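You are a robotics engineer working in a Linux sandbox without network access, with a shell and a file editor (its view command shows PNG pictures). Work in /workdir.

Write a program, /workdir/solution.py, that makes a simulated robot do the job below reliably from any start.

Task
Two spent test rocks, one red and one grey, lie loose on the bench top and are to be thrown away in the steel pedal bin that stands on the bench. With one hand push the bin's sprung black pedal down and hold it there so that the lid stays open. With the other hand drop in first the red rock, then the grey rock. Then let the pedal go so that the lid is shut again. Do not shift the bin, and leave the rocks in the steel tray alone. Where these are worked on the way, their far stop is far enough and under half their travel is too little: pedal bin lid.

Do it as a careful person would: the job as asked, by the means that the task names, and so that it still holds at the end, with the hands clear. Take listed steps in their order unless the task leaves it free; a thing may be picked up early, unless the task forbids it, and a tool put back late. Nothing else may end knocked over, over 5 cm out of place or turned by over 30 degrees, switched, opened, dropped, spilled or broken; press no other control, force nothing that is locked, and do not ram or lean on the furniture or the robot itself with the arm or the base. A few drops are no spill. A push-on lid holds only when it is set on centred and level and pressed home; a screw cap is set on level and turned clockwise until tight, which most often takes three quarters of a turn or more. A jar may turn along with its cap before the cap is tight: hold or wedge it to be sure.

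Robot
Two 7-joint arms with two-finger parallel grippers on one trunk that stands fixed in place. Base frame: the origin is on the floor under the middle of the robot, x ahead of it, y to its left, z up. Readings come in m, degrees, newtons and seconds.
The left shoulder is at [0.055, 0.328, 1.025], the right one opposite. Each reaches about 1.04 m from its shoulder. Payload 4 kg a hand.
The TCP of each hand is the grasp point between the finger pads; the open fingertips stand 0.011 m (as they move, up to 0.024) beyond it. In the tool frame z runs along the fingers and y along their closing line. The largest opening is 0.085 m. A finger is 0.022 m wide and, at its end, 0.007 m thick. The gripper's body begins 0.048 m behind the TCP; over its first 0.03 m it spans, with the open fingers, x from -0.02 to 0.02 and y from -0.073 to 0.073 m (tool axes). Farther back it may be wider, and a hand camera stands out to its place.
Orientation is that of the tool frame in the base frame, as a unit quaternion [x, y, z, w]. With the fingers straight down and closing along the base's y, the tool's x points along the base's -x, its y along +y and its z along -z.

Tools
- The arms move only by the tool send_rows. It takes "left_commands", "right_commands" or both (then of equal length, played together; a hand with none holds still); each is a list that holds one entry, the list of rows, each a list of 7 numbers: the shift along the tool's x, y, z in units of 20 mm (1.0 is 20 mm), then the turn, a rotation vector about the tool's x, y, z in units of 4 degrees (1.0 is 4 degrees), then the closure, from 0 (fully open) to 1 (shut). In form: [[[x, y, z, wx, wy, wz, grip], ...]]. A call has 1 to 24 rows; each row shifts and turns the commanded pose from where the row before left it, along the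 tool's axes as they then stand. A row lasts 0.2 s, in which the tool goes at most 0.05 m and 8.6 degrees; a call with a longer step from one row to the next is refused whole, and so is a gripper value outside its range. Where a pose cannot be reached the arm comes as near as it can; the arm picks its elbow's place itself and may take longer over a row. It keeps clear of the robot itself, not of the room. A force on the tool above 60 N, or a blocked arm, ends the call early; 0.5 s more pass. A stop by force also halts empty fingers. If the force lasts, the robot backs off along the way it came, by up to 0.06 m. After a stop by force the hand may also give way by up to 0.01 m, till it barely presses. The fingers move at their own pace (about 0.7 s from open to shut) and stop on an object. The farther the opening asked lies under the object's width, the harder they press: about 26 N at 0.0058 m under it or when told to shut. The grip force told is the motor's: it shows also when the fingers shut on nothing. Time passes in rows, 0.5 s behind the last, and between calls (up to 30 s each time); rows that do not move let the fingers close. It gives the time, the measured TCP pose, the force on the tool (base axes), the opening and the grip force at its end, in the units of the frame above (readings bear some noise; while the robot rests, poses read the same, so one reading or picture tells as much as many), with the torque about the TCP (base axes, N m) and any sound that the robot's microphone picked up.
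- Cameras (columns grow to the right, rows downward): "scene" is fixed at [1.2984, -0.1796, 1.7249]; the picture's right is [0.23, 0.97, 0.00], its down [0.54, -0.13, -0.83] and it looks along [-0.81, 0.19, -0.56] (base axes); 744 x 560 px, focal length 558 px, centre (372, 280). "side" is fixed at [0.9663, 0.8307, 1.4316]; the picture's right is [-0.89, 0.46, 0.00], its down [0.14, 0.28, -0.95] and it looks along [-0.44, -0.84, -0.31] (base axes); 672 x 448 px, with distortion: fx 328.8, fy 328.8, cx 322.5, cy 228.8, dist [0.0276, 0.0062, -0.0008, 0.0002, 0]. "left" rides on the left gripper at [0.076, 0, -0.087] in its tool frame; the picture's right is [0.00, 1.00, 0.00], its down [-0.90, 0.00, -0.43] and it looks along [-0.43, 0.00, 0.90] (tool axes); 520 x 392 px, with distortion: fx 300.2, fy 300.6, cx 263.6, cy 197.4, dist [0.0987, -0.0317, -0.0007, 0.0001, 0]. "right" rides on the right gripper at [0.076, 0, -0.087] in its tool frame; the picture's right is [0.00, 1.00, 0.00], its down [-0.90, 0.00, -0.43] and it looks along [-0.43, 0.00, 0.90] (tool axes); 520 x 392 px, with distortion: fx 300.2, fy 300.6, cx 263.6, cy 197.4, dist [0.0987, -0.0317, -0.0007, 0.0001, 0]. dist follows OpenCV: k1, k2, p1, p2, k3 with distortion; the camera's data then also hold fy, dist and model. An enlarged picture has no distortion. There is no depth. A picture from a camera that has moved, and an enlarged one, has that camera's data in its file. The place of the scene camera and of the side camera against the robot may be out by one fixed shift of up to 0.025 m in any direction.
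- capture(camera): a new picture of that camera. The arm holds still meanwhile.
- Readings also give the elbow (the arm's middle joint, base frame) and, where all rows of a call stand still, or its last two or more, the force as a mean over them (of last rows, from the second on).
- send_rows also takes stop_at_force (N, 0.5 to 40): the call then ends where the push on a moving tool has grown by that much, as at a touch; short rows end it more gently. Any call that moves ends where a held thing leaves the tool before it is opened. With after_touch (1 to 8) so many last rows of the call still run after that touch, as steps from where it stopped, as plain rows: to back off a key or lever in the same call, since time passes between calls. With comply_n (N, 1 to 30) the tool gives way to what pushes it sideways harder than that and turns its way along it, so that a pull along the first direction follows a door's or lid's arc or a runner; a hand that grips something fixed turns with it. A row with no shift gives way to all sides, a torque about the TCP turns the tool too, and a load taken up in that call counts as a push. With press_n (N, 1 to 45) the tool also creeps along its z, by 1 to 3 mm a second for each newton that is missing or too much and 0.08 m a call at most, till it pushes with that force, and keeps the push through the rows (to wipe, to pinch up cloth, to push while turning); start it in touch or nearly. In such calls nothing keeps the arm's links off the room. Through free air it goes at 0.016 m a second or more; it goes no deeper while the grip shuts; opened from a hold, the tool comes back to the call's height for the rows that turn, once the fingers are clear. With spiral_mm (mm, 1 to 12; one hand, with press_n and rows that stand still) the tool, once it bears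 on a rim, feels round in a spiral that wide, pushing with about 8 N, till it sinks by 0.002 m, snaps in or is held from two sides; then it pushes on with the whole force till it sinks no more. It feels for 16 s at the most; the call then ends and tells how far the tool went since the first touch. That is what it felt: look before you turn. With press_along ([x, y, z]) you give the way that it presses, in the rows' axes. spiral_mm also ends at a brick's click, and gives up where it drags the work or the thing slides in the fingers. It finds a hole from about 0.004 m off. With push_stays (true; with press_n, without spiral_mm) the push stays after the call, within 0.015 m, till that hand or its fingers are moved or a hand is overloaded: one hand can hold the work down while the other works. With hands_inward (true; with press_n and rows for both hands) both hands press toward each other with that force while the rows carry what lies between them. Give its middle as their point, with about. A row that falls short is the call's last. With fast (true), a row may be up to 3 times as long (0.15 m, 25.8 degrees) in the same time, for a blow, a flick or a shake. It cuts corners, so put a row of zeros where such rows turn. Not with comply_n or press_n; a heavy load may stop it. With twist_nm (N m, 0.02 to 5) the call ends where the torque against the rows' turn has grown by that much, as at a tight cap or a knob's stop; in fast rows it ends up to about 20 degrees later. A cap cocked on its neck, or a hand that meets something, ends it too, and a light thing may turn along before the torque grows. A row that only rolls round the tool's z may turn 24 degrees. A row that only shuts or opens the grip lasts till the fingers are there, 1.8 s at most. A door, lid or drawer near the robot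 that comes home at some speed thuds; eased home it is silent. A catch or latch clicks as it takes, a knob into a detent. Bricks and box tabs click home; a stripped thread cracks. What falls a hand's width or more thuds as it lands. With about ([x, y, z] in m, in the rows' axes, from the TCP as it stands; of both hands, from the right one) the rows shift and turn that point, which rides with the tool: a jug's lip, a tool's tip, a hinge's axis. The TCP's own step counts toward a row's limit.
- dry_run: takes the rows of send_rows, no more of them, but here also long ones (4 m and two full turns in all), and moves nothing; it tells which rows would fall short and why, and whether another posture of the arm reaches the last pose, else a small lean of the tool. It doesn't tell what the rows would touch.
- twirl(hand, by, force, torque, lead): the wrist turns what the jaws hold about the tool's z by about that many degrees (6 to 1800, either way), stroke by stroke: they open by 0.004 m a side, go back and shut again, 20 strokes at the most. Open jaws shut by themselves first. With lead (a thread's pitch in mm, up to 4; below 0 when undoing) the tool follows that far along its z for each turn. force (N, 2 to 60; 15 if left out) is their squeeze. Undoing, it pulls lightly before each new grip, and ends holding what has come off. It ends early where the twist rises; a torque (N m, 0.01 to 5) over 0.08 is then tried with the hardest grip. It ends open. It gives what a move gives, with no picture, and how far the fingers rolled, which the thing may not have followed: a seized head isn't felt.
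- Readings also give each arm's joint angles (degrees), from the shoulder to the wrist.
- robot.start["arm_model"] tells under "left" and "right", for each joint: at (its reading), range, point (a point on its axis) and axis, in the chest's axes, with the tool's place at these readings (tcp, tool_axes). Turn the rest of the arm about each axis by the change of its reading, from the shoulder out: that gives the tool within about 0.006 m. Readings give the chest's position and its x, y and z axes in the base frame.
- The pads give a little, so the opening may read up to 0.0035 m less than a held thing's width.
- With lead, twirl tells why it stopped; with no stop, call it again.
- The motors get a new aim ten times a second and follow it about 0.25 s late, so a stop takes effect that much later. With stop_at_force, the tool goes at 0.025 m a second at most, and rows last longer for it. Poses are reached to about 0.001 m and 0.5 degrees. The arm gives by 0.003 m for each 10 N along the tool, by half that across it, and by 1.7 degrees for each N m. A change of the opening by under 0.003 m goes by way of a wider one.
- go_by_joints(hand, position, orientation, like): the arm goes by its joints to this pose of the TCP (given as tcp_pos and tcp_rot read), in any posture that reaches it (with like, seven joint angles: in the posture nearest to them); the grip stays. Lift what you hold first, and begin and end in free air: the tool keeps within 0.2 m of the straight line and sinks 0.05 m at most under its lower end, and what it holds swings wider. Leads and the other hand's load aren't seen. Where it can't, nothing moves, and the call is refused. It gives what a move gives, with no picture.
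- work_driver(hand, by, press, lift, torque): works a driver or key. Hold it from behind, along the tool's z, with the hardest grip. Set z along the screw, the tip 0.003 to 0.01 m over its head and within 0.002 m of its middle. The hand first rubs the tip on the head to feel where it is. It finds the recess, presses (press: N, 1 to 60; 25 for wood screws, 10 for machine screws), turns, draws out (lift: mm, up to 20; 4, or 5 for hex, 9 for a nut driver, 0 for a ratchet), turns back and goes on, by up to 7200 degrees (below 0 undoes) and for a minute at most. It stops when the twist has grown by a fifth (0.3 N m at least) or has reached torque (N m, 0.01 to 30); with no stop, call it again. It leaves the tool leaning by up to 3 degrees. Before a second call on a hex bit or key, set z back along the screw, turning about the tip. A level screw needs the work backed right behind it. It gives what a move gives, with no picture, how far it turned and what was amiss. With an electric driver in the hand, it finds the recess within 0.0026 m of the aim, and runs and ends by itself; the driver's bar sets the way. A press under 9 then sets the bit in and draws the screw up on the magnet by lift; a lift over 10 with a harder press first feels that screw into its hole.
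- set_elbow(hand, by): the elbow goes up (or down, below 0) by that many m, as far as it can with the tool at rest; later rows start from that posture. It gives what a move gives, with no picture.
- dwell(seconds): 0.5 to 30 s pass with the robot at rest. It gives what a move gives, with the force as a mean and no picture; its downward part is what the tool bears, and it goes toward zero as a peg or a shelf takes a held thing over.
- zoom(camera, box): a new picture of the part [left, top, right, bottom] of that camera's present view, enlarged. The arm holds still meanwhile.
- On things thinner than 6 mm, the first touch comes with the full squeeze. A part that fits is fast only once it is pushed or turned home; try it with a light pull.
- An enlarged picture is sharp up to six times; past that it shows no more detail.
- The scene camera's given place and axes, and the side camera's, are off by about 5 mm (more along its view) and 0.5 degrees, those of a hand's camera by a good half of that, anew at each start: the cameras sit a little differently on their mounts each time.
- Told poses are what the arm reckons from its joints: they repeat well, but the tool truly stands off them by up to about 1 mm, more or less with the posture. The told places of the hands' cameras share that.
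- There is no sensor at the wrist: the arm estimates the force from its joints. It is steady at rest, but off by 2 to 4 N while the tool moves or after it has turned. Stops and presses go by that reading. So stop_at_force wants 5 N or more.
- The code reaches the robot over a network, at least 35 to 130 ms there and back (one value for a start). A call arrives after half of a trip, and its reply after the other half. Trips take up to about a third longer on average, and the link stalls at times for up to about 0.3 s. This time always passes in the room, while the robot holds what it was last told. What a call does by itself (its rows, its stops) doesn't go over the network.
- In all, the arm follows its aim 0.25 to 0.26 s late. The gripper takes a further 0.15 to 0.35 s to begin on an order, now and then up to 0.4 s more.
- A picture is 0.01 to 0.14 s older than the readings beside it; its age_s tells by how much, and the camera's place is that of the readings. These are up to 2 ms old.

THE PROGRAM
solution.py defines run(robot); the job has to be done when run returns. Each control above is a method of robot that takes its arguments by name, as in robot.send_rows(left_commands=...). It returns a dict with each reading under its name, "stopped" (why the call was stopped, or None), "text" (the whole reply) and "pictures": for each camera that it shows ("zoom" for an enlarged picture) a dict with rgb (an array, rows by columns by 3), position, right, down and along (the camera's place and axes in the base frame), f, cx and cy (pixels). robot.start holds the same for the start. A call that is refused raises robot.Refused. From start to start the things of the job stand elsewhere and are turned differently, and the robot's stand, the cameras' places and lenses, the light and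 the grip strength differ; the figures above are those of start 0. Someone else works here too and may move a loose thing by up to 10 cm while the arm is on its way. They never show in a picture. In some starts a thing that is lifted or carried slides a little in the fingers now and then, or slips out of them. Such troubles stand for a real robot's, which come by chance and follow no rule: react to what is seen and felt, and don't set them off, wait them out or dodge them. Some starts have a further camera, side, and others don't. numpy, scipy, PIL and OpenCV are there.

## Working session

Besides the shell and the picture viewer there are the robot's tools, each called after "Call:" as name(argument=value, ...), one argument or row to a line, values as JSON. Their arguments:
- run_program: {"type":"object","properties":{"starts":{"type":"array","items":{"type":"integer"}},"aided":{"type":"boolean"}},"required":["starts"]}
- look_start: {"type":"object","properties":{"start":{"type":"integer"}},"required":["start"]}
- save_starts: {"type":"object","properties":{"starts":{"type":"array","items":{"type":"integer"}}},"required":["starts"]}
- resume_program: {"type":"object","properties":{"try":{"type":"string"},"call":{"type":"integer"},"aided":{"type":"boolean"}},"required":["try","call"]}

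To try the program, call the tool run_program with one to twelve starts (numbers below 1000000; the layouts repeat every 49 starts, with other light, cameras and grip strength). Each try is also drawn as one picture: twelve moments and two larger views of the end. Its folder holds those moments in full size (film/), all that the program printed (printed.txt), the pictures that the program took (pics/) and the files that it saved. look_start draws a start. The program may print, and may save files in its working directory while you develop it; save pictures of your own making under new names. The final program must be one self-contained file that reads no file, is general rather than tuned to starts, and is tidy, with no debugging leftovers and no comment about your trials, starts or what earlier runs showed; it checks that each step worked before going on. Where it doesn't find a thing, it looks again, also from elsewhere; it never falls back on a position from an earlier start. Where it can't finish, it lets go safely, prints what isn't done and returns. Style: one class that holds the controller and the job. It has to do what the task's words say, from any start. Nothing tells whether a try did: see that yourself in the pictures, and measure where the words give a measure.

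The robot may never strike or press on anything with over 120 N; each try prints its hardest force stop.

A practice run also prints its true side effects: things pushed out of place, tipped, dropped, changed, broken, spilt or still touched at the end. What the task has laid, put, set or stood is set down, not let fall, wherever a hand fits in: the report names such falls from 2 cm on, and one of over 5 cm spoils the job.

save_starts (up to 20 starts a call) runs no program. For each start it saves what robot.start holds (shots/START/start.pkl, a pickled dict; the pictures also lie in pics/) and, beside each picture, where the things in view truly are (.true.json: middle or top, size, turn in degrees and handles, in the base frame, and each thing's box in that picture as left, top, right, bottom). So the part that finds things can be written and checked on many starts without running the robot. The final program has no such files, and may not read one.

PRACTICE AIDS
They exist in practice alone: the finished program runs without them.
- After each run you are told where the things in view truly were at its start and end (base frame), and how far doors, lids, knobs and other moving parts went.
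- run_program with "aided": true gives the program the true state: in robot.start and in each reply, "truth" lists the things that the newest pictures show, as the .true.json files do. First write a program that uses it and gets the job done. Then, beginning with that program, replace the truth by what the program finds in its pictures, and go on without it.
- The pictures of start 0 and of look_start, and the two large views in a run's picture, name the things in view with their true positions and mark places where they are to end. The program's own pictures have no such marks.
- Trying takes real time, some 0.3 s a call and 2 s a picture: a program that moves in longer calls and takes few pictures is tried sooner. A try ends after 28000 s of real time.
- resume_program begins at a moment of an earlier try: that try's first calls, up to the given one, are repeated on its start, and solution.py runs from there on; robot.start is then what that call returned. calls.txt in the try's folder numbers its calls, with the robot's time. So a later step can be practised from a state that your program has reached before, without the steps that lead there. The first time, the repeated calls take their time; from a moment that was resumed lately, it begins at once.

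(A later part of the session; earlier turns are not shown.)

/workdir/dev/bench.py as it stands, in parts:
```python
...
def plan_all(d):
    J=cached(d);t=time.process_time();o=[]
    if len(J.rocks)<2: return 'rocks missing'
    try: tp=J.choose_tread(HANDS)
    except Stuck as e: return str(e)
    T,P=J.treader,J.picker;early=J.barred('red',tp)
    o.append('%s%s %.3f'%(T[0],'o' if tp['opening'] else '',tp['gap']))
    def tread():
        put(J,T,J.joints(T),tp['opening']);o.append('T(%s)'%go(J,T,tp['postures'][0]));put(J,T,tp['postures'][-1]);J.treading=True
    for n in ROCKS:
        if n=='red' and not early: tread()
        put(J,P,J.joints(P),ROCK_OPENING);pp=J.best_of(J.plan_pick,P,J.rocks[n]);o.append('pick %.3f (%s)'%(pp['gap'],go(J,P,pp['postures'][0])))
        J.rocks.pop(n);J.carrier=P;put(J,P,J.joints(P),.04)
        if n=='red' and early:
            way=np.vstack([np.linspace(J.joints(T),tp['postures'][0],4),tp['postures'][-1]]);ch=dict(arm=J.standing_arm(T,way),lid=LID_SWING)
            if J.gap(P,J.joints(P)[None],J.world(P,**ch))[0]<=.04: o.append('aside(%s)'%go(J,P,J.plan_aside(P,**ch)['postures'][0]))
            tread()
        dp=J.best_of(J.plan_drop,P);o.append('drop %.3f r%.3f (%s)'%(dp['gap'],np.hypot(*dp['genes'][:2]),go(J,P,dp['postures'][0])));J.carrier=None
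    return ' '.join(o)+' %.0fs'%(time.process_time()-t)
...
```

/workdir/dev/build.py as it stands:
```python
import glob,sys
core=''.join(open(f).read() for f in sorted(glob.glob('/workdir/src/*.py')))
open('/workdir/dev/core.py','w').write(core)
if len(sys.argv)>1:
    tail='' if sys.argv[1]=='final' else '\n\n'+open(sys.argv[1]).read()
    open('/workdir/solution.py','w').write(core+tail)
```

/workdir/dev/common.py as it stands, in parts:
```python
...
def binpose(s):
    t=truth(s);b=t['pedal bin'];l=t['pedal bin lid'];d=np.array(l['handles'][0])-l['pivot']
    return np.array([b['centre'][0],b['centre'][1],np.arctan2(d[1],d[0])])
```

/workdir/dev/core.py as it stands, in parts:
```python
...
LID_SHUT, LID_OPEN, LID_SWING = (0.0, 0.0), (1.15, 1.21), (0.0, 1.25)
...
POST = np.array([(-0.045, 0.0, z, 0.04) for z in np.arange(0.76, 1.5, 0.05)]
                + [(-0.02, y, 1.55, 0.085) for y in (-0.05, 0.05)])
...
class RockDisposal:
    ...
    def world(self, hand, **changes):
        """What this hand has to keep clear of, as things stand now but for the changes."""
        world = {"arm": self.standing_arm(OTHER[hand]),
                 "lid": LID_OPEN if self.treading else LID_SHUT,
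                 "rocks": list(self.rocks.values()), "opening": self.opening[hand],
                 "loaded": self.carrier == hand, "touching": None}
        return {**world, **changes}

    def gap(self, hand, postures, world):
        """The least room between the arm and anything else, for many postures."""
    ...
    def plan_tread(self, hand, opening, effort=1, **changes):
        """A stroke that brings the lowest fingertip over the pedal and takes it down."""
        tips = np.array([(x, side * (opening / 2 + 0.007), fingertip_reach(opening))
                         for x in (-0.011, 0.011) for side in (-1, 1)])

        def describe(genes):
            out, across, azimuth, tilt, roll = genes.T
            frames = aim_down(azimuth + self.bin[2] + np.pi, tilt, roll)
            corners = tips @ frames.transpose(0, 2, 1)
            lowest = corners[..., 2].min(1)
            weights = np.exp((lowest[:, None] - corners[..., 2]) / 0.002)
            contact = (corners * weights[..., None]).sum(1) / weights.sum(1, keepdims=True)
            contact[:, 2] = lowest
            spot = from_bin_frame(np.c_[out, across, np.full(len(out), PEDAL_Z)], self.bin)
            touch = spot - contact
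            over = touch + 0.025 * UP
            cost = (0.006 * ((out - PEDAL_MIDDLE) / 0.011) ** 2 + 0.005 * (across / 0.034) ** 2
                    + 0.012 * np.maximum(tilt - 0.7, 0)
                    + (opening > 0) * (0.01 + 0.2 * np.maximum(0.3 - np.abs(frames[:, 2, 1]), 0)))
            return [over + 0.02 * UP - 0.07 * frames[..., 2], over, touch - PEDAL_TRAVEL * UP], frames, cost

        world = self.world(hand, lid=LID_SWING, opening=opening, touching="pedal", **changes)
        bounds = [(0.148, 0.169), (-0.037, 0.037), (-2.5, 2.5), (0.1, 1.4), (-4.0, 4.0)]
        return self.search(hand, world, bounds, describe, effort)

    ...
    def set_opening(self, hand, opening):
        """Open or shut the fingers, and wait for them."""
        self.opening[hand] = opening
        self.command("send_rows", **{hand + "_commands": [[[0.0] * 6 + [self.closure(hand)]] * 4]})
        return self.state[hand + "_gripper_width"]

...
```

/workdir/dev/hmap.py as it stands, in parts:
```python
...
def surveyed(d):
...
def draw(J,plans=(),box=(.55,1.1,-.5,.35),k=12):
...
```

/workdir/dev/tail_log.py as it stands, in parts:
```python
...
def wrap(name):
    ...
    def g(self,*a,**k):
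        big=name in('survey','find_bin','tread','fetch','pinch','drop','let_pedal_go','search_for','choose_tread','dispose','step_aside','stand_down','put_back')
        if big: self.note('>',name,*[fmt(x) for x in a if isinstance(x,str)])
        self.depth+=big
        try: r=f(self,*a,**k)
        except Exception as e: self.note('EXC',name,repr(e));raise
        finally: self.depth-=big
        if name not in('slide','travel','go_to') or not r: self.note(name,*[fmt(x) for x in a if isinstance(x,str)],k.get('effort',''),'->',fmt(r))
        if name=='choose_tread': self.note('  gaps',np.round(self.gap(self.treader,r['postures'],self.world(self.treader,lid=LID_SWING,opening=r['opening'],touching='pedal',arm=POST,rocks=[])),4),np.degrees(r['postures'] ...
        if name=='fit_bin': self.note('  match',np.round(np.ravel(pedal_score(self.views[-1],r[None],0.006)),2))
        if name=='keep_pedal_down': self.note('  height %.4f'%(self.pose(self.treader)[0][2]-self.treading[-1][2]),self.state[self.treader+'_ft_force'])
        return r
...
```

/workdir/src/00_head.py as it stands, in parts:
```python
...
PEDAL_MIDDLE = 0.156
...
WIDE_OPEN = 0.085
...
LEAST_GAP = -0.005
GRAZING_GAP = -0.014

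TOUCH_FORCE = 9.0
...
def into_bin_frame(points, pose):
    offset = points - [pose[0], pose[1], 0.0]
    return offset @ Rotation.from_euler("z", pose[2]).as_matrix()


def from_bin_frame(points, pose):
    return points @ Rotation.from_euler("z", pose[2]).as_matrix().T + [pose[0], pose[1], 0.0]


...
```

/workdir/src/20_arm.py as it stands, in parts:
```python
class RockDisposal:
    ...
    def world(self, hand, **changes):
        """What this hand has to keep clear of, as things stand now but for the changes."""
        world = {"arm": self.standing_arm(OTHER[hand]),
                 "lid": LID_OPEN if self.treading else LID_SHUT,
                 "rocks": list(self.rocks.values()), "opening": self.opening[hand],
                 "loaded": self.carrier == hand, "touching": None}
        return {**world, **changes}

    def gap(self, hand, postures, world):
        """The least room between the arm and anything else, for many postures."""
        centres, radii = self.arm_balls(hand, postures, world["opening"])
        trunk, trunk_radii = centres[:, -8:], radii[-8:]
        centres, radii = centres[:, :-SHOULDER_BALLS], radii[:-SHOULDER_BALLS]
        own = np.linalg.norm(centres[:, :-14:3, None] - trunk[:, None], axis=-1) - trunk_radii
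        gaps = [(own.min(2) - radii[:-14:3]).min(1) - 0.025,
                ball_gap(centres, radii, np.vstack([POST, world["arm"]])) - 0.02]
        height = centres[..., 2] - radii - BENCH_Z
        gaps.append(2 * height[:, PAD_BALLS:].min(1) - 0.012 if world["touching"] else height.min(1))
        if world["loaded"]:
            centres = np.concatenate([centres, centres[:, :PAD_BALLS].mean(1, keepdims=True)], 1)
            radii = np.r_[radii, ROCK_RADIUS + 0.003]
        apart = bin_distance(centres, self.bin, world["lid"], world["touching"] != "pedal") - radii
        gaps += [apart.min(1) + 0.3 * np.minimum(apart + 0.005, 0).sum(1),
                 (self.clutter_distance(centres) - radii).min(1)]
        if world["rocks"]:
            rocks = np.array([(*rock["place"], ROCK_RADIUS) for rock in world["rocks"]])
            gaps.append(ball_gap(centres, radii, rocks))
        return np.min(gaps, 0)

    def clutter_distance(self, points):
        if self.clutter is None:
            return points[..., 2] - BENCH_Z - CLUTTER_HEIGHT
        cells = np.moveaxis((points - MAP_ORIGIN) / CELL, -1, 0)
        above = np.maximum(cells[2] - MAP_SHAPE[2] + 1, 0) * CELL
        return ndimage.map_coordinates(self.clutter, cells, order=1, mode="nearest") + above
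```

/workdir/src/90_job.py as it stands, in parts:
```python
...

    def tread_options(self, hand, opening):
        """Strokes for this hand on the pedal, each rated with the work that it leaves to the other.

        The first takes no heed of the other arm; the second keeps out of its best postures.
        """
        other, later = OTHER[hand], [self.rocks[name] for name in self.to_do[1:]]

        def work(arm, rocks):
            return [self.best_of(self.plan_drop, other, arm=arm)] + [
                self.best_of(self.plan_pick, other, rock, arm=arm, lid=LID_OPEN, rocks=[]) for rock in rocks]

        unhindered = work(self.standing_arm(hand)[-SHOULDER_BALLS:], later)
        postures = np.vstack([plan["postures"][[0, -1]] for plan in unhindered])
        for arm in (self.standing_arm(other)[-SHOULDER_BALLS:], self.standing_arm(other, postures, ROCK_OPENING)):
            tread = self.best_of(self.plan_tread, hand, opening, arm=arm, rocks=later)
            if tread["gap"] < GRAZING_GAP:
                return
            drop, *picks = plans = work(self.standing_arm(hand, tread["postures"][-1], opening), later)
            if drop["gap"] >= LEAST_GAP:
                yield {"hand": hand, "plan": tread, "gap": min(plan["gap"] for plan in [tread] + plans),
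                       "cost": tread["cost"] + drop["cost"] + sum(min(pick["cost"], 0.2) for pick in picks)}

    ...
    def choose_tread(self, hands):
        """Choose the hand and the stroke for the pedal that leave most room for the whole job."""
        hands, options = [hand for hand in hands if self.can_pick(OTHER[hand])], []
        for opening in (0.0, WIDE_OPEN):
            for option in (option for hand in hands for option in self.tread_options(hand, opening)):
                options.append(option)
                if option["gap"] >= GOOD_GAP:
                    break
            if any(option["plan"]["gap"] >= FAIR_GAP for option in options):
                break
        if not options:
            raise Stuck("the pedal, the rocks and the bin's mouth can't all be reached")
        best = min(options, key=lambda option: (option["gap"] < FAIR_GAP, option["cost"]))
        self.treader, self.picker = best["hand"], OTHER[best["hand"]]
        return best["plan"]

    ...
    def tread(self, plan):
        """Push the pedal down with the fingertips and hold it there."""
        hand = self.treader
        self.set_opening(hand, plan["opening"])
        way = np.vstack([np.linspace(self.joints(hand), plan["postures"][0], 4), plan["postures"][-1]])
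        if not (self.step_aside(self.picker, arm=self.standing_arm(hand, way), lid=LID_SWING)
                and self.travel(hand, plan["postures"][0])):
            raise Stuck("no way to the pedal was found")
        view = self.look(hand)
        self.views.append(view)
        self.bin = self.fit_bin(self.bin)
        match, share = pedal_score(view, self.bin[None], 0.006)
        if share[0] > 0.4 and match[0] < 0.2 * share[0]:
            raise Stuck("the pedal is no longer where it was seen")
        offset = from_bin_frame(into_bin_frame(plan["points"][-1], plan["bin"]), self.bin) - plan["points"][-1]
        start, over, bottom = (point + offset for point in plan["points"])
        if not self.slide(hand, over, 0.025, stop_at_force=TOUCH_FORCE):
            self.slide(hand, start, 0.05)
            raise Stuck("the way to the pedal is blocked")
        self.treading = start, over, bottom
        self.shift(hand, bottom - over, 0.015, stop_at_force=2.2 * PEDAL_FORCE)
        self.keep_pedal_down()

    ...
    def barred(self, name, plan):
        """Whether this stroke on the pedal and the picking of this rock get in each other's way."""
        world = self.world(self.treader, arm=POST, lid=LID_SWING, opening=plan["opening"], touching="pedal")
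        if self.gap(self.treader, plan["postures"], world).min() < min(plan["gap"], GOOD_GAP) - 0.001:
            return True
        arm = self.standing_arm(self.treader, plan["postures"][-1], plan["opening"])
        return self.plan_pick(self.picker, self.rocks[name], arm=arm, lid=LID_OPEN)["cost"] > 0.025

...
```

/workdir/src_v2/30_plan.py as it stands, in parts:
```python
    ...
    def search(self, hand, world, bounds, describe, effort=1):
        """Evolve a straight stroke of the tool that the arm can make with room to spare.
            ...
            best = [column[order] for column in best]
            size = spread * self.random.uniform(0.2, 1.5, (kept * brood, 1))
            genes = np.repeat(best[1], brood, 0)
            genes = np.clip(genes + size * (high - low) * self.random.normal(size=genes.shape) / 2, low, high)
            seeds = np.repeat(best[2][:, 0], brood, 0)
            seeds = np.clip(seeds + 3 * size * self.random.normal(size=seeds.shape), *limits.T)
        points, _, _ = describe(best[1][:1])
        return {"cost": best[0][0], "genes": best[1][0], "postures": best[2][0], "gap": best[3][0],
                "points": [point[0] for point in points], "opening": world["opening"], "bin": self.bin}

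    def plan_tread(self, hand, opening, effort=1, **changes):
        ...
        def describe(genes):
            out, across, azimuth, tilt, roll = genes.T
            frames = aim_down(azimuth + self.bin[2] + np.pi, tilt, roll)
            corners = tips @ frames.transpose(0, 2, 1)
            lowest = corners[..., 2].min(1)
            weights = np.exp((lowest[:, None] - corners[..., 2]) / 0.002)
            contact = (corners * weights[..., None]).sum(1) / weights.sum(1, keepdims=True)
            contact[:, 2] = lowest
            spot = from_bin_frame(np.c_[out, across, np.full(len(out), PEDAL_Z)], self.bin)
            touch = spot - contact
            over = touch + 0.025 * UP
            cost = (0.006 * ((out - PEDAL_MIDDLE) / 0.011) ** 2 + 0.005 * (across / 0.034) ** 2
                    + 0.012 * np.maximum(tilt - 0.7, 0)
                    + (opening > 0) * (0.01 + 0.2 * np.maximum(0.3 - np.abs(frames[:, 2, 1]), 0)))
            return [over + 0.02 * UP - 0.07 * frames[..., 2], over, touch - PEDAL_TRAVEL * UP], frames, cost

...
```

```bash
cd /workdir/dev; export OMP_NUM_THREADS=1 OPENBLAS_NUM_THREADS=1; sed 's/(0.148, 0.169), (-0.037, 0.037)/(0.148, 0.171), (-0.041, 0.041)/; s/0.006 \* ((out - PEDAL_MIDDLE)/0.004 * ((out - PEDAL_MIDDLE)/' -i core.py; cat > t35b.py <<'E'
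from bench import *
h='right';ims=[]
for d in sys.argv[1:]:
  J=surveyed('../runs/'+d);base=J.clutter
  for relax in (0.,.015):
    J.clutter=base+relax
    for op in (.05,.06,.07):
        p=min((J.plan_tread(h,op,e,arm=POST,rocks=[]) for e in(2,3)),key=lambda p:p['cost'])
        J.clutter=base;w=J.world(h,lid=LID_SWING,opening=op,touching='pedal',arm=POST,rocks=[]);g=J.gap(h,p['postures'],w);J.clutter=base+relax
        print(d,h,relax,op,'gap %.4f cost %.3f'%(p['gap'],p['cost']),g.round(3),p['genes'].round(3),np.degrees(p['postures'][-1]).round(),flush=True)
  J.clutter=base;cv2.imwrite(d[-2:]+'.png',draw(J,[(h,p)],k=8))
E
python3 t35b.py 015_start35 > b0.txt & python3 t35b.py 015_start84 > b1.txt; wait; cat b0.txt b1.txt; python3 -c "
import cv2,numpy as np;cv2.imwrite('a.png',np.hstack([cv2.imread('35.png'),cv2.imread('84.png')]))"; python3 build.py
```

```text
015_start35 right 0.0 0.05 gap -0.0103 cost 0.092 [ 0.004 -0.01  -0.01 ] [ 0.165 -0.041 -2.257  1.199 -0.799] [-13.  87. -26.  28. -51.  53. -32.]
015_start35 right 0.0 0.06 gap -0.0116 cost 0.093 [ 0.003 -0.011 -0.012] [ 0.159 -0.041 -2.243  1.197 -0.789] [ -4.  85.  22.  28. -99.  66. -30.]
015_start35 right 0.0 0.07 gap -0.0122 cost 0.094 [-0.003 -0.012 -0.012] [ 0.162 -0.04  -2.284  1.042 -0.819] [-10.  85. -30.  23. -32.  51. -48.]
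015_start35 right 0.015 0.05 gap -0.0021 cost 0.082 [ 0.011 -0.017 -0.017] [ 0.165 -0.041 -2.204  1.217 -0.779] [-14.  97. -81.  15.  11.  57. -47.]
015_start35 right 0.015 0.06 gap -0.0025 cost 0.083 [ 0.007 -0.017 -0.017] [ 0.17  -0.041 -2.255  1.231 -0.799] [ -7.  88.   5.  23. -83.  62. -31.]
015_start35 right 0.015 0.07 gap -0.0040 cost 0.082 [ 0.006 -0.018 -0.018] [ 0.165 -0.041 -2.25   1.237 -0.844] [  -4.   88.   23.   24. -102.   66.  -28.]
015_start84 right 0.0 0.05 gap -0.0075 cost 0.089 [ 0.006 -0.007 -0.007] [ 0.164 -0.041 -2.241  1.222 -0.793] [ -8.  87.   1.  24. -79.  62. -31.]
015_start84 right 0.0 0.06 gap -0.0090 cost 0.092 [ 0.005 -0.009 -0.009] [ 0.164 -0.039 -2.237  1.208 -0.843] [-15.  96. -77.  20.   8.  53. -45.]
015_start84 right 0.0 0.07 gap -0.0088 cost 0.090 [ 0.002 -0.007 -0.009] [ 0.164 -0.041 -2.279  1.305 -0.846] [-14.  89. -29.  27. -56.  53. -24.]
015_start84 right 0.015 0.05 gap -0.0035 cost 0.084 [ 0.009 -0.004 -0.01 ] [ 0.166 -0.041 -2.223  1.23  -0.782] [-15.  96. -72.  17.   1.  56. -45.]
015_start84 right 0.015 0.06 gap -0.0017 cost 0.084 [ 0.008 -0.011 -0.016] [ 0.17  -0.041 -2.249  1.215 -0.809] [-12.  92. -42.  17. -31.  56. -39.]
015_start84 right 0.015 0.07 gap -0.0021 cost 0.085 [ 0.009 -0.009 -0.014] [ 0.168 -0.041 -2.243  1.302 -0.87 ] [-11.  92. -20.  17. -61.  60. -28.]
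```

View /workdir/dev/a.png

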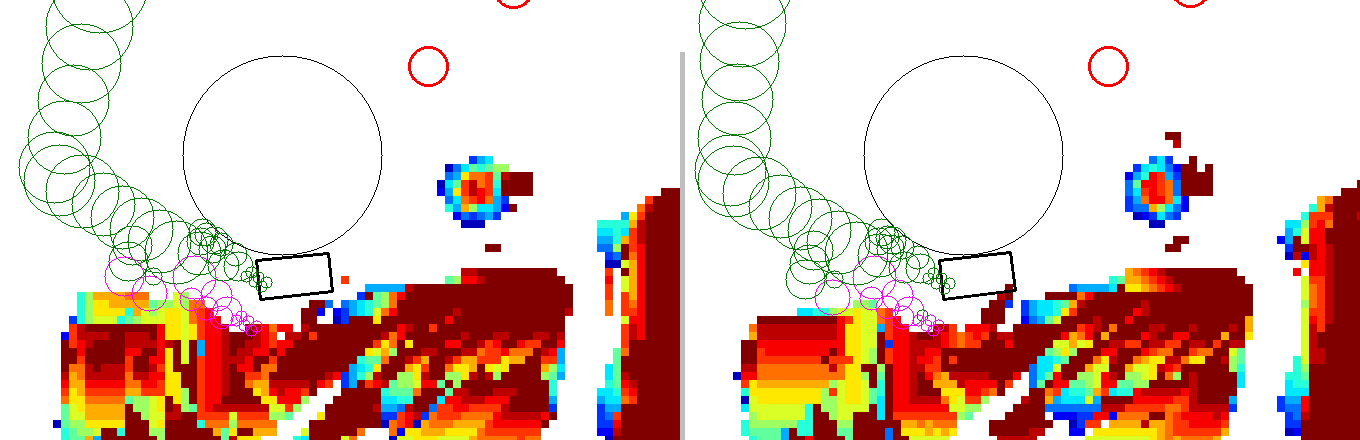

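```bash
cd /workdir && python3 - <<'E'
def sub(f,a,b):
    s=open(f).read();assert s.count(a)==1,(f,a,s.count(a));open(f,'w').write(s.replace(a,b))
sub('src/00_head.py','GRAZING_GAP = -0.014\n','''
# Ways to tread the pedal, best first: the fingers' opening, and how much is shaved off the
# mapped things, which come out too large. Each stroke stops at a touch.
TREADS = ((0.0, 0.0), (0.06, 0.0), (0.06, 0.015))
''')
sub('src/20_arm.py','"loaded": self.carrier == hand, "touching": None}','"loaded": self.carrier == hand, "touching": None, "shaved": 0.0}')
sub('src/20_arm.py','(self.clutter_distance(centres) - radii).min(1)]','(self.clutter_distance(centres) - radii).min(1) + world["shaved"]]')
sub('src/30_plan.py','"opening": world["opening"], "bin": self.bin}','"world": world, "bin": self.bin}')
sub('src/30_plan.py','(0.148, 0.169), (-0.037, 0.037)','(0.148, 0.171), (-0.041, 0.041)')
sub('src/30_plan.py','0.006 * ((out - PEDAL_MIDDLE) / 0.011) ** 2 + 0.005 * (across / 0.034) ** 2','0.005 * ((out - PEDAL_MIDDLE) / 0.011) ** 2 + 0.005 * (across / 0.034) ** 2')
f='src/90_job.py'
sub(f,'def tread_options(self, hand, opening):','def tread_options(self, hand, opening, shaved):')
sub(f,'arm=arm, rocks=later)\n            if tread["gap"] < GRAZING_GAP','arm=arm, rocks=later, shaved=shaved)\n            if tread["gap"] < LEAST_GAP')
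sub(f,'''        for opening in (0.0, WIDE_OPEN):
            for option in (option for hand in hands for option in self.tread_options(hand, opening)):''','''        for way in TREADS:
            for option in (option for hand in hands for option in self.tread_options(hand, *way)):''')
sub(f,'self.set_opening(hand, plan["opening"])','self.set_opening(hand, plan["world"]["opening"])')
sub(f,'''        world = self.world(self.treader, arm=POST, lid=LID_SWING, opening=plan["opening"], touching="pedal")
''','''        world = {**plan["world"], "rocks": [self.rocks[name]]}
''')
sub(f,'plan["postures"][-1], plan["opening"])','plan["postures"][-1], world["opening"])')
for g in('dev/bench.py',):
    s=open(g).read().replace("tp['opening']","tp['world']['opening']");open(g,'w').write(s)
s=open('dev/hmap.py').read().replace("p['opening']","p['world']['opening']");open('dev/hmap.py','w').write(s)
s=open('dev/tail_log.py').read().replace("opening=r['opening']","opening=r['world']['opening']").replace(",np.degrees(r['postures'][-1]).round())",",np.degrees(r['postures'][-1]).round(),self.treader,r['world']['opening'],r['world']['shaved'])");open('dev/tail_log.py','w').write(s)
E
python3 dev/build.py dev/tail_log.py; cd dev; python3 - <<'E'
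from drop19 import *
import re
E=[]
for d in sorted(glob.glob('../runs/01[0-5]_start*')):
    if not os.path.exists(d+'/log.txt'): continue
    L=open(d+'/log.txt').read().split('> tread')
    if len(L)<2: continue
    m=re.search(r'fit_bin  -> (.*)',L[1]);b=binpose(int(d.split('start')[1])%49)
    if not m: continue
    e=into_bin_frame(from_bin_frame(np.array([.165,0,0]),np.array(eval(m[1]))),b)-[.165,0,0];E.append(e[:2]*1000)
    if int(d.split('start')[1])%49==35: print(d,e)
E=np.array(E);print(len(E),E.mean(0),E.std(0),np.abs(E).max(0))
E
```

```text
../runs/015_start35 [-0.00390115 -0.00204059  0.        ]
../runs/015_start84 [-0.0046636   0.00055284  0.        ]
46 [-2.22303627  0.28338763] [1.66920135 2.13415019] [5.48464621 5.09279357]
```

Call:
run_program(
  starts=[35,84,133],
)

```text
start 35: the program ran to its end; ended at 381 s after 167 calls; force stops 0; side effects: none; picture: runs/022_start35/film.png
truly, at the start (base frame, m): pedal bin lid middle [0.746, -0.149, 1.138], turned to -0.0 degrees (shut 0.0, open 94.0); test rock middle [0.634, 0.034, 0.789], turned 172.0 degrees; pedal bin middle [0.745, -0.149, 0.947], turned 96.0 degrees; test rock middle [0.533, 0.138, 0.789], turned -138.0 degrees
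truly, at the end (base frame, m): pedal bin lid middle [0.744, -0.151, 1.138], turned to -0.0 degrees (shut 0.0, open 94.0); test rock middle [0.634, 0.034, 0.789], turned 172.0 degrees; pedal bin middle [0.743, -0.151, 0.947], turned 96.0 degrees; test rock middle [0.533, 0.138, 0.789], turned -138.0 degrees
truly, parts that move: pedal bin lid turns from 0 (shut) to 94 (open) degrees: -0 at the start, -0 to -0 on the way, -0 at the end; pedal turns from 0 (shut) to 6 (open) degrees: -0 at the start, -0 to -0 on the way, -0 at the end; bench scale tare button slides from 0 (shut) to 2 (open) mm: -0 at the start, -0 to -0 on the way, -0 at the end
STOP t=108 stopped in row 1 (left hand): the arm was blocked (hand on something outside); the command
Setback: the pedal could not be held down.
Setback: the pedal could not be held down.
STOP t=369 stopped in row 15 (left hand): the force on the tool changed by as much as was asked; the 
Setback: the way to the pedal is blocked.
Not done: not in the bin: the red rock, the grey rock

start 84: the program ran to its end; ended at 322 s after 137 calls; force stops 0; side effects: none; picture: runs/022_start84/film.png
truly, at the start (base frame, m): pedal bin lid middle [0.746, -0.149, 1.138], turned to -0.0 degrees (shut 0.0, open 94.0); test rock middle [0.634, 0.034, 0.789], turned 172.0 degrees; pedal bin middle [0.745, -0.149, 0.947], turned 96.0 degrees; test rock middle [0.533, 0.138, 0.789], turned -138.0 degrees
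truly, at the end (base frame, m): pedal bin lid middle [0.743, -0.15, 1.138], turned to -0.0 degrees (shut 0.0, open 94.0); test rock middle [0.634, 0.034, 0.789], turned 172.0 degrees; pedal bin middle [0.742, -0.15, 0.947], turned 97.0 degrees; test rock middle [0.533, 0.138, 0.789], turned -138.0 degrees
truly, parts that move: pedal bin lid turns from 0 (shut) to 94 (open) degrees: -0 at the start, -0 to -0 on the way, -0 at the end; pedal turns from 0 (shut) to 6 (open) degrees: -0 at the start, -0 to -0 on the way, -0 at the end; bench scale tare button slides from 0 (shut) to 2 (open) mm: -0 at the start, -0 to -0 on the way, -0 at the end
STOP t=96 stopped in row 18 (left hand): the force on the tool changed by as much as was asked; the 
Setback: the way to the pedal is blocked.
STOP t=195 stopped in row 10 (right hand): the force on the tool changed by as much as was asked; the
Setback: the way to the pedal is blocked.
STOP t=308 stopped in row 17 (left hand): the force on the tool changed by as much as was asked; the 
Setback: the way to the pedal is blocked.
Not done: not in the bin: the red rock, the grey rock

start 133: the program ran to its end; ended at 540 s after 233 calls; force stops 0; side effects: none; picture: runs/022_start133/film.png
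truly, at the start (base frame, m): pedal bin lid middle [0.746, -0.149, 1.138], turned to -0.0 degrees (shut 0.0, open 94.0); test rock middle [0.634, 0.034, 0.789], turned 172.0 degrees; pedal bin middle [0.745, -0.149, 0.947], turned 96.0 degrees; test rock middle [0.533, 0.138, 0.789], turned -138.0 degrees
truly, at the end (base frame, m): pedal bin lid middle [0.709, -0.132, 1.138], turned to -0.0 degrees (shut 0.0, open 94.0); test rock middle [0.697, -0.04, 0.807], turned 144.0 degrees; pedal bin middle [0.708, -0.132, 0.947], turned 98.0 degrees; test rock middle [0.787, -0.163, 0.812], turned -69.0 degrees
truly, parts that move: pedal bin lid turns from 0 (shut) to 94 (open) degrees: -0 at the start, -0 to 68.2 on the way, -0 at the end; pedal turns from 0 (shut) to 6 (open) degrees: -0 at the start, -0 to 6.5 on the way, -0 at the end; bench scale tare button slides from 0 (shut) to 2 (open) mm: -0 at the start, -0 to -0 on the way, -0 at the end
Setback: the pedal could not be held down.
STOP t=104 stopped in row 17 (right hand): the arm was blocked (hand on something outside); the comma
STOP t=108 stopped in row 14 (right hand): the arm was blocked (hand on something outside); the comma
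STOP t=112 stopped in row 14 (right hand): the arm was blocked (hand on something outside); the comma
STOP t=116 stopped in row 14 (right hand): the arm was blocked (hand on something outside); the comma
STOP t=120 stopped in row 15 (right hand): the arm was blocked (hand on something outside); the comma
STOP t=124 stopped in row 15 (right hand): the arm was blocked (hand on something outside); the comma
STOP t=128 stopped in row 15 (right hand): the arm was blocked (hand on something outside); the comma
STOP t=132 stopped in row 15 (right hand): the arm was blocked (hand on something outside); the comma
STOP t=136 stopped in row 15 (right hand): the arm was blocked (hand on something outside); the comma
STOP t=140 stopped in row 15 (right hand): the arm was blocked (hand on something outside); the comma
Setback: the pedal could not be held down.
Done: both rocks are in the bin and its lid is shut.
```

```bash
cd /workdir && for s in 35 84 133; do echo == $s; grep -E "choose_tread  ->|gaps|!!|EXC|height|match" runs/022_start$s/log.txt | sed 's/stopped in row/row/; s/the force on the tool changed by as much as was asked/FORCE/; s/; the commanded pose now lies on the row.s line, as far along as the tool got//; s/  */ /g' | cut -c1-235 | head -${N:-22}; done
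```

```text
== 35
 39.6 26 match [0. 0.]
 45.5 29 match [0.77 1. ]
 45.5 29 choose_tread -> gap -0.001 cost 0.072 genes [0.165, 0.041, 2.178, 1.021, 0.761]
 45.5 29 gaps [-0.0022 -0.0159 -0.0159] [ 12. 85. -29. 22. -20. 30. -76.] left 0.06 0.015
 89.1 38 match [0.95 1. ]
 108.2 52 !! send_rows row 1 (left hand): the arm was blocked (hand on something outside); the commanded pose is now the measured one [] [([0.385, -0.372, 1.203], [-1.3, 1.8, -1.8], 0.0853), ([0.925, -0.08, 0.825], [-0.4, 3.0, 1.4], 0.
 108.2 52 EXC keep_pedal_down Stuck('the pedal could not be held down')
 108.2 52 EXC tread Stuck('the pedal could not be held down')
 108.2 52 EXC dispose Stuck('the pedal could not be held down')
 173.0 87 match [0.1 0.17]
 179.3 91 match [0.52 0.94]
 179.3 91 choose_tread -> gap -0.001 cost 0.079 genes [0.167, -0.041, -2.227, 1.244, -0.807]
 179.3 91 gaps [ 0.01 -0.0032 -0.0157] [-17. 95. -67. 22. -7. 52. -42.] right 0.06 0.015
 220.4 98 match [0.8 1. ]
 232.9 105 EXC keep_pedal_down Stuck('the pedal could not be held down')
 232.9 105 EXC tread Stuck('the pedal could not be held down')
 232.9 105 EXC dispose Stuck('the pedal could not be held down')
 309.5 145 match [0.07 0.17]
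 319.1 149 match [0.85 1. ]
 319.1 149 choose_tread -> gap -0.002 cost 0.072 genes [0.159, 0.039, 2.134, 1.033, 0.75]
 319.1 149 gaps [ 0.0074 -0.0172 -0.0172] [ 7. 92. -76. 25. 42. 30. -94.] left 0.06 0.015
 364.6 159 match [0.95 1. ]
== 84
 39.0 26 match [0. 0.]
 46.3 31 match [0.9 1. ]
 46.3 31 choose_tread -> gap -0.000 cost 0.066 genes [0.162, 0.041, 2.153, 1.059, 0.723]
 46.3 31 gaps [-0.0045 -0.0106 -0.0143] [ 15. 81. -5. 29. -62. 31. -58.] left 0.06 0.015
 91.5 42 match [0.89 1. ]
 96.3 43 !! send_rows row 18 (left hand): FORCE [] [([0.387, -0.351, 1.205], [-0.9, 1.9, -0.3], 0.0852), ([0.911, -0.072, 0.888], [0.4, 1.5, 0.1], 0.0605)]
 98.5 44 EXC tread Stuck('the way to the pedal is blocked')
 98.5 44 EXC dispose Stuck('the way to the pedal is blocked')
 145.5 74 match [0. 0.]
 151.5 77 match [0.88 1. ]
 151.5 77 choose_tread -> gap -0.003 cost 0.082 genes [0.166, -0.041, -2.238, 1.21, -0.791]
 151.5 77 gaps [ 0.0072 -0.0178 -0.0178] [-15. 95. -66. 20. -4. 53. -45.] right 0.06 0.015
 192.1 83 match [0.76 1. ]
 195.3 84 !! send_rows row 10 (right hand): FORCE [] [([0.906, -0.216, 0.906], [3.1, -0.9, -1.3], 0.06), ([0.884, 0.06, 1.049], [2.5, 2.8, -0.1], 0.0605)]
 196.7 85 EXC tread Stuck('the way to the pedal is blocked')
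 196.7 85 EXC dispose Stuck('the way to the pedal is blocked')
 254.4 119 match [0.02 0.06]
 261.5 122 match [0.89 1. ]
 261.5 122 choose_tread -> gap -0.001 cost 0.069 genes [0.163, 0.041, 2.172, 1.017, 0.78]
 261.5 122 gaps [-0.0059 -0.014 -0.0149] [ 11. 84. -33. 27. -15. 27. -76.] left 0.06 0.015
 303.3 129 match [0.92 1. ]
 308.1 130 !! send_rows row 17 (left hand): FORCE [] [([0.383, -0.399, 1.188], [2.0, 1.8, 1.3], 0.0605), ([0.913, -0.077, 0.885], [1.2, 2.0, -0.6], 0.0605)]
== 133
 41.1 26 match [0. 0.]
 47.0 29 match [0.81 1. ]
 47.0 29 choose_tread -> gap -0.005 cost 0.086 genes [0.166, -0.041, -2.259, 1.184, -0.795]
 47.0 29 gaps [ 0.0045 -0.0177 -0.0177] [-15. 94. -65. 20. -3. 52. -47.] right 0.06 0.015
 87.7 35 match [0.67 1. ]
 100.0 41 EXC keep_pedal_down Stuck('the pedal could not be held down')
 100.0 41 EXC tread Stuck('the pedal could not be held down')
 100.0 41 EXC dispose Stuck('the pedal could not be held down')
 104.5 42 !! send_rows row 17 (right hand): the arm was blocked (hand on something outside); the commanded pose is now the measured one [] [([0.922, -0.191, 0.823], [-0.5, -0.8, -3.6], 0.0607), ([0.86, 0.059, 1.044], [1.6, -5.3, 0.3], 
 108.3 43 !! send_rows row 14 (right hand): the arm was blocked (hand on something outside); the commanded pose is now the measured one [] [([0.918, -0.192, 0.823], [-1.9, 0.2, -4.9], 0.0607), ([0.86, 0.059, 1.044], [1.4, -3.8, 0.7], 0
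 112.2 44 !! send_rows row 14 (right hand): the arm was blocked (hand on something outside); the commanded pose is now the measured one [] [([0.914, -0.193, 0.823], [-2.0, -0.7, -5.0], 0.0607), ([0.86, 0.059, 1.044], [0.5, -4.6, 0.9], 
 116.0 45 !! send_rows row 14 (right hand): the arm was blocked (hand on something outside); the commanded pose is now the measured one [] [([0.91, -0.193, 0.823], [-0.2, -1.5, -4.2], 0.0607), ([0.86, 0.059, 1.044], [0.1, -5.0, 0.0], 0
 120.1 46 !! send_rows row 15 (right hand): the arm was blocked (hand on something outside); the commanded pose is now the measured one [] [([0.905, -0.193, 0.822], [-0.8, -0.9, -4.9], 0.0607), ([0.86, 0.059, 1.044], [1.2, -5.4, -0.3],
 124.1 47 !! send_rows row 15 (right hand): the arm was blocked (hand on something outside); the commanded pose is now the measured one [] [([0.9, -0.193, 0.822], [1.1, -0.3, -4.1], 0.0607), ([0.86, 0.059, 1.044], [0.9, -5.8, 0.0], 0.0
 128.2 48 !! send_rows row 15 (right hand): the arm was blocked (hand on something outside); the commanded pose is now the measured one [] [([0.897, -0.192, 0.822], [-0.1, -2.4, -2.6], 0.0607), ([0.86, 0.059, 1.044], [1.4, -6.2, -0.4],
 132.2 49 !! send_rows row 15 (right hand): the arm was blocked (hand on something outside); the commanded pose is now the measured one [] [([0.892, -0.191, 0.821], [0.6, -2.5, -3.5], 0.0603), ([0.86, 0.059, 1.044], [0.8, -4.8, -0.2], 
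 136.3 50 !! send_rows row 15 (right hand): the arm was blocked (hand on something outside); the commanded pose is now the measured one [] [([0.887, -0.192, 0.821], [0.1, -2.8, -3.0], 0.0603), ([0.86, 0.059, 1.044], [2.0, -4.8, 0.5], 0
 140.3 51 !! send_rows row 15 (right hand): the arm was blocked (hand on something outside); the commanded pose is now the measured one [] [([0.883, -0.19, 0.821], [0.8, -1.2, -3.8], 0.0603), ([0.86, 0.059, 1.044], [0.8, -4.3, -1.0], 0
 198.4 86 match [0.27 0.28]
 206.1 91 match [1. 1.]
 206.1 91 choose_tread -> gap 0.007 cost 0.066 genes [0.169, -0.041, -2.144, 1.159, -0.811]
 206.1 91 gaps [ 0.0195 -0.0015 -0.0029] [-15. 91. -54. 22. -14. 57. -42.] right 0.06 0.015
```

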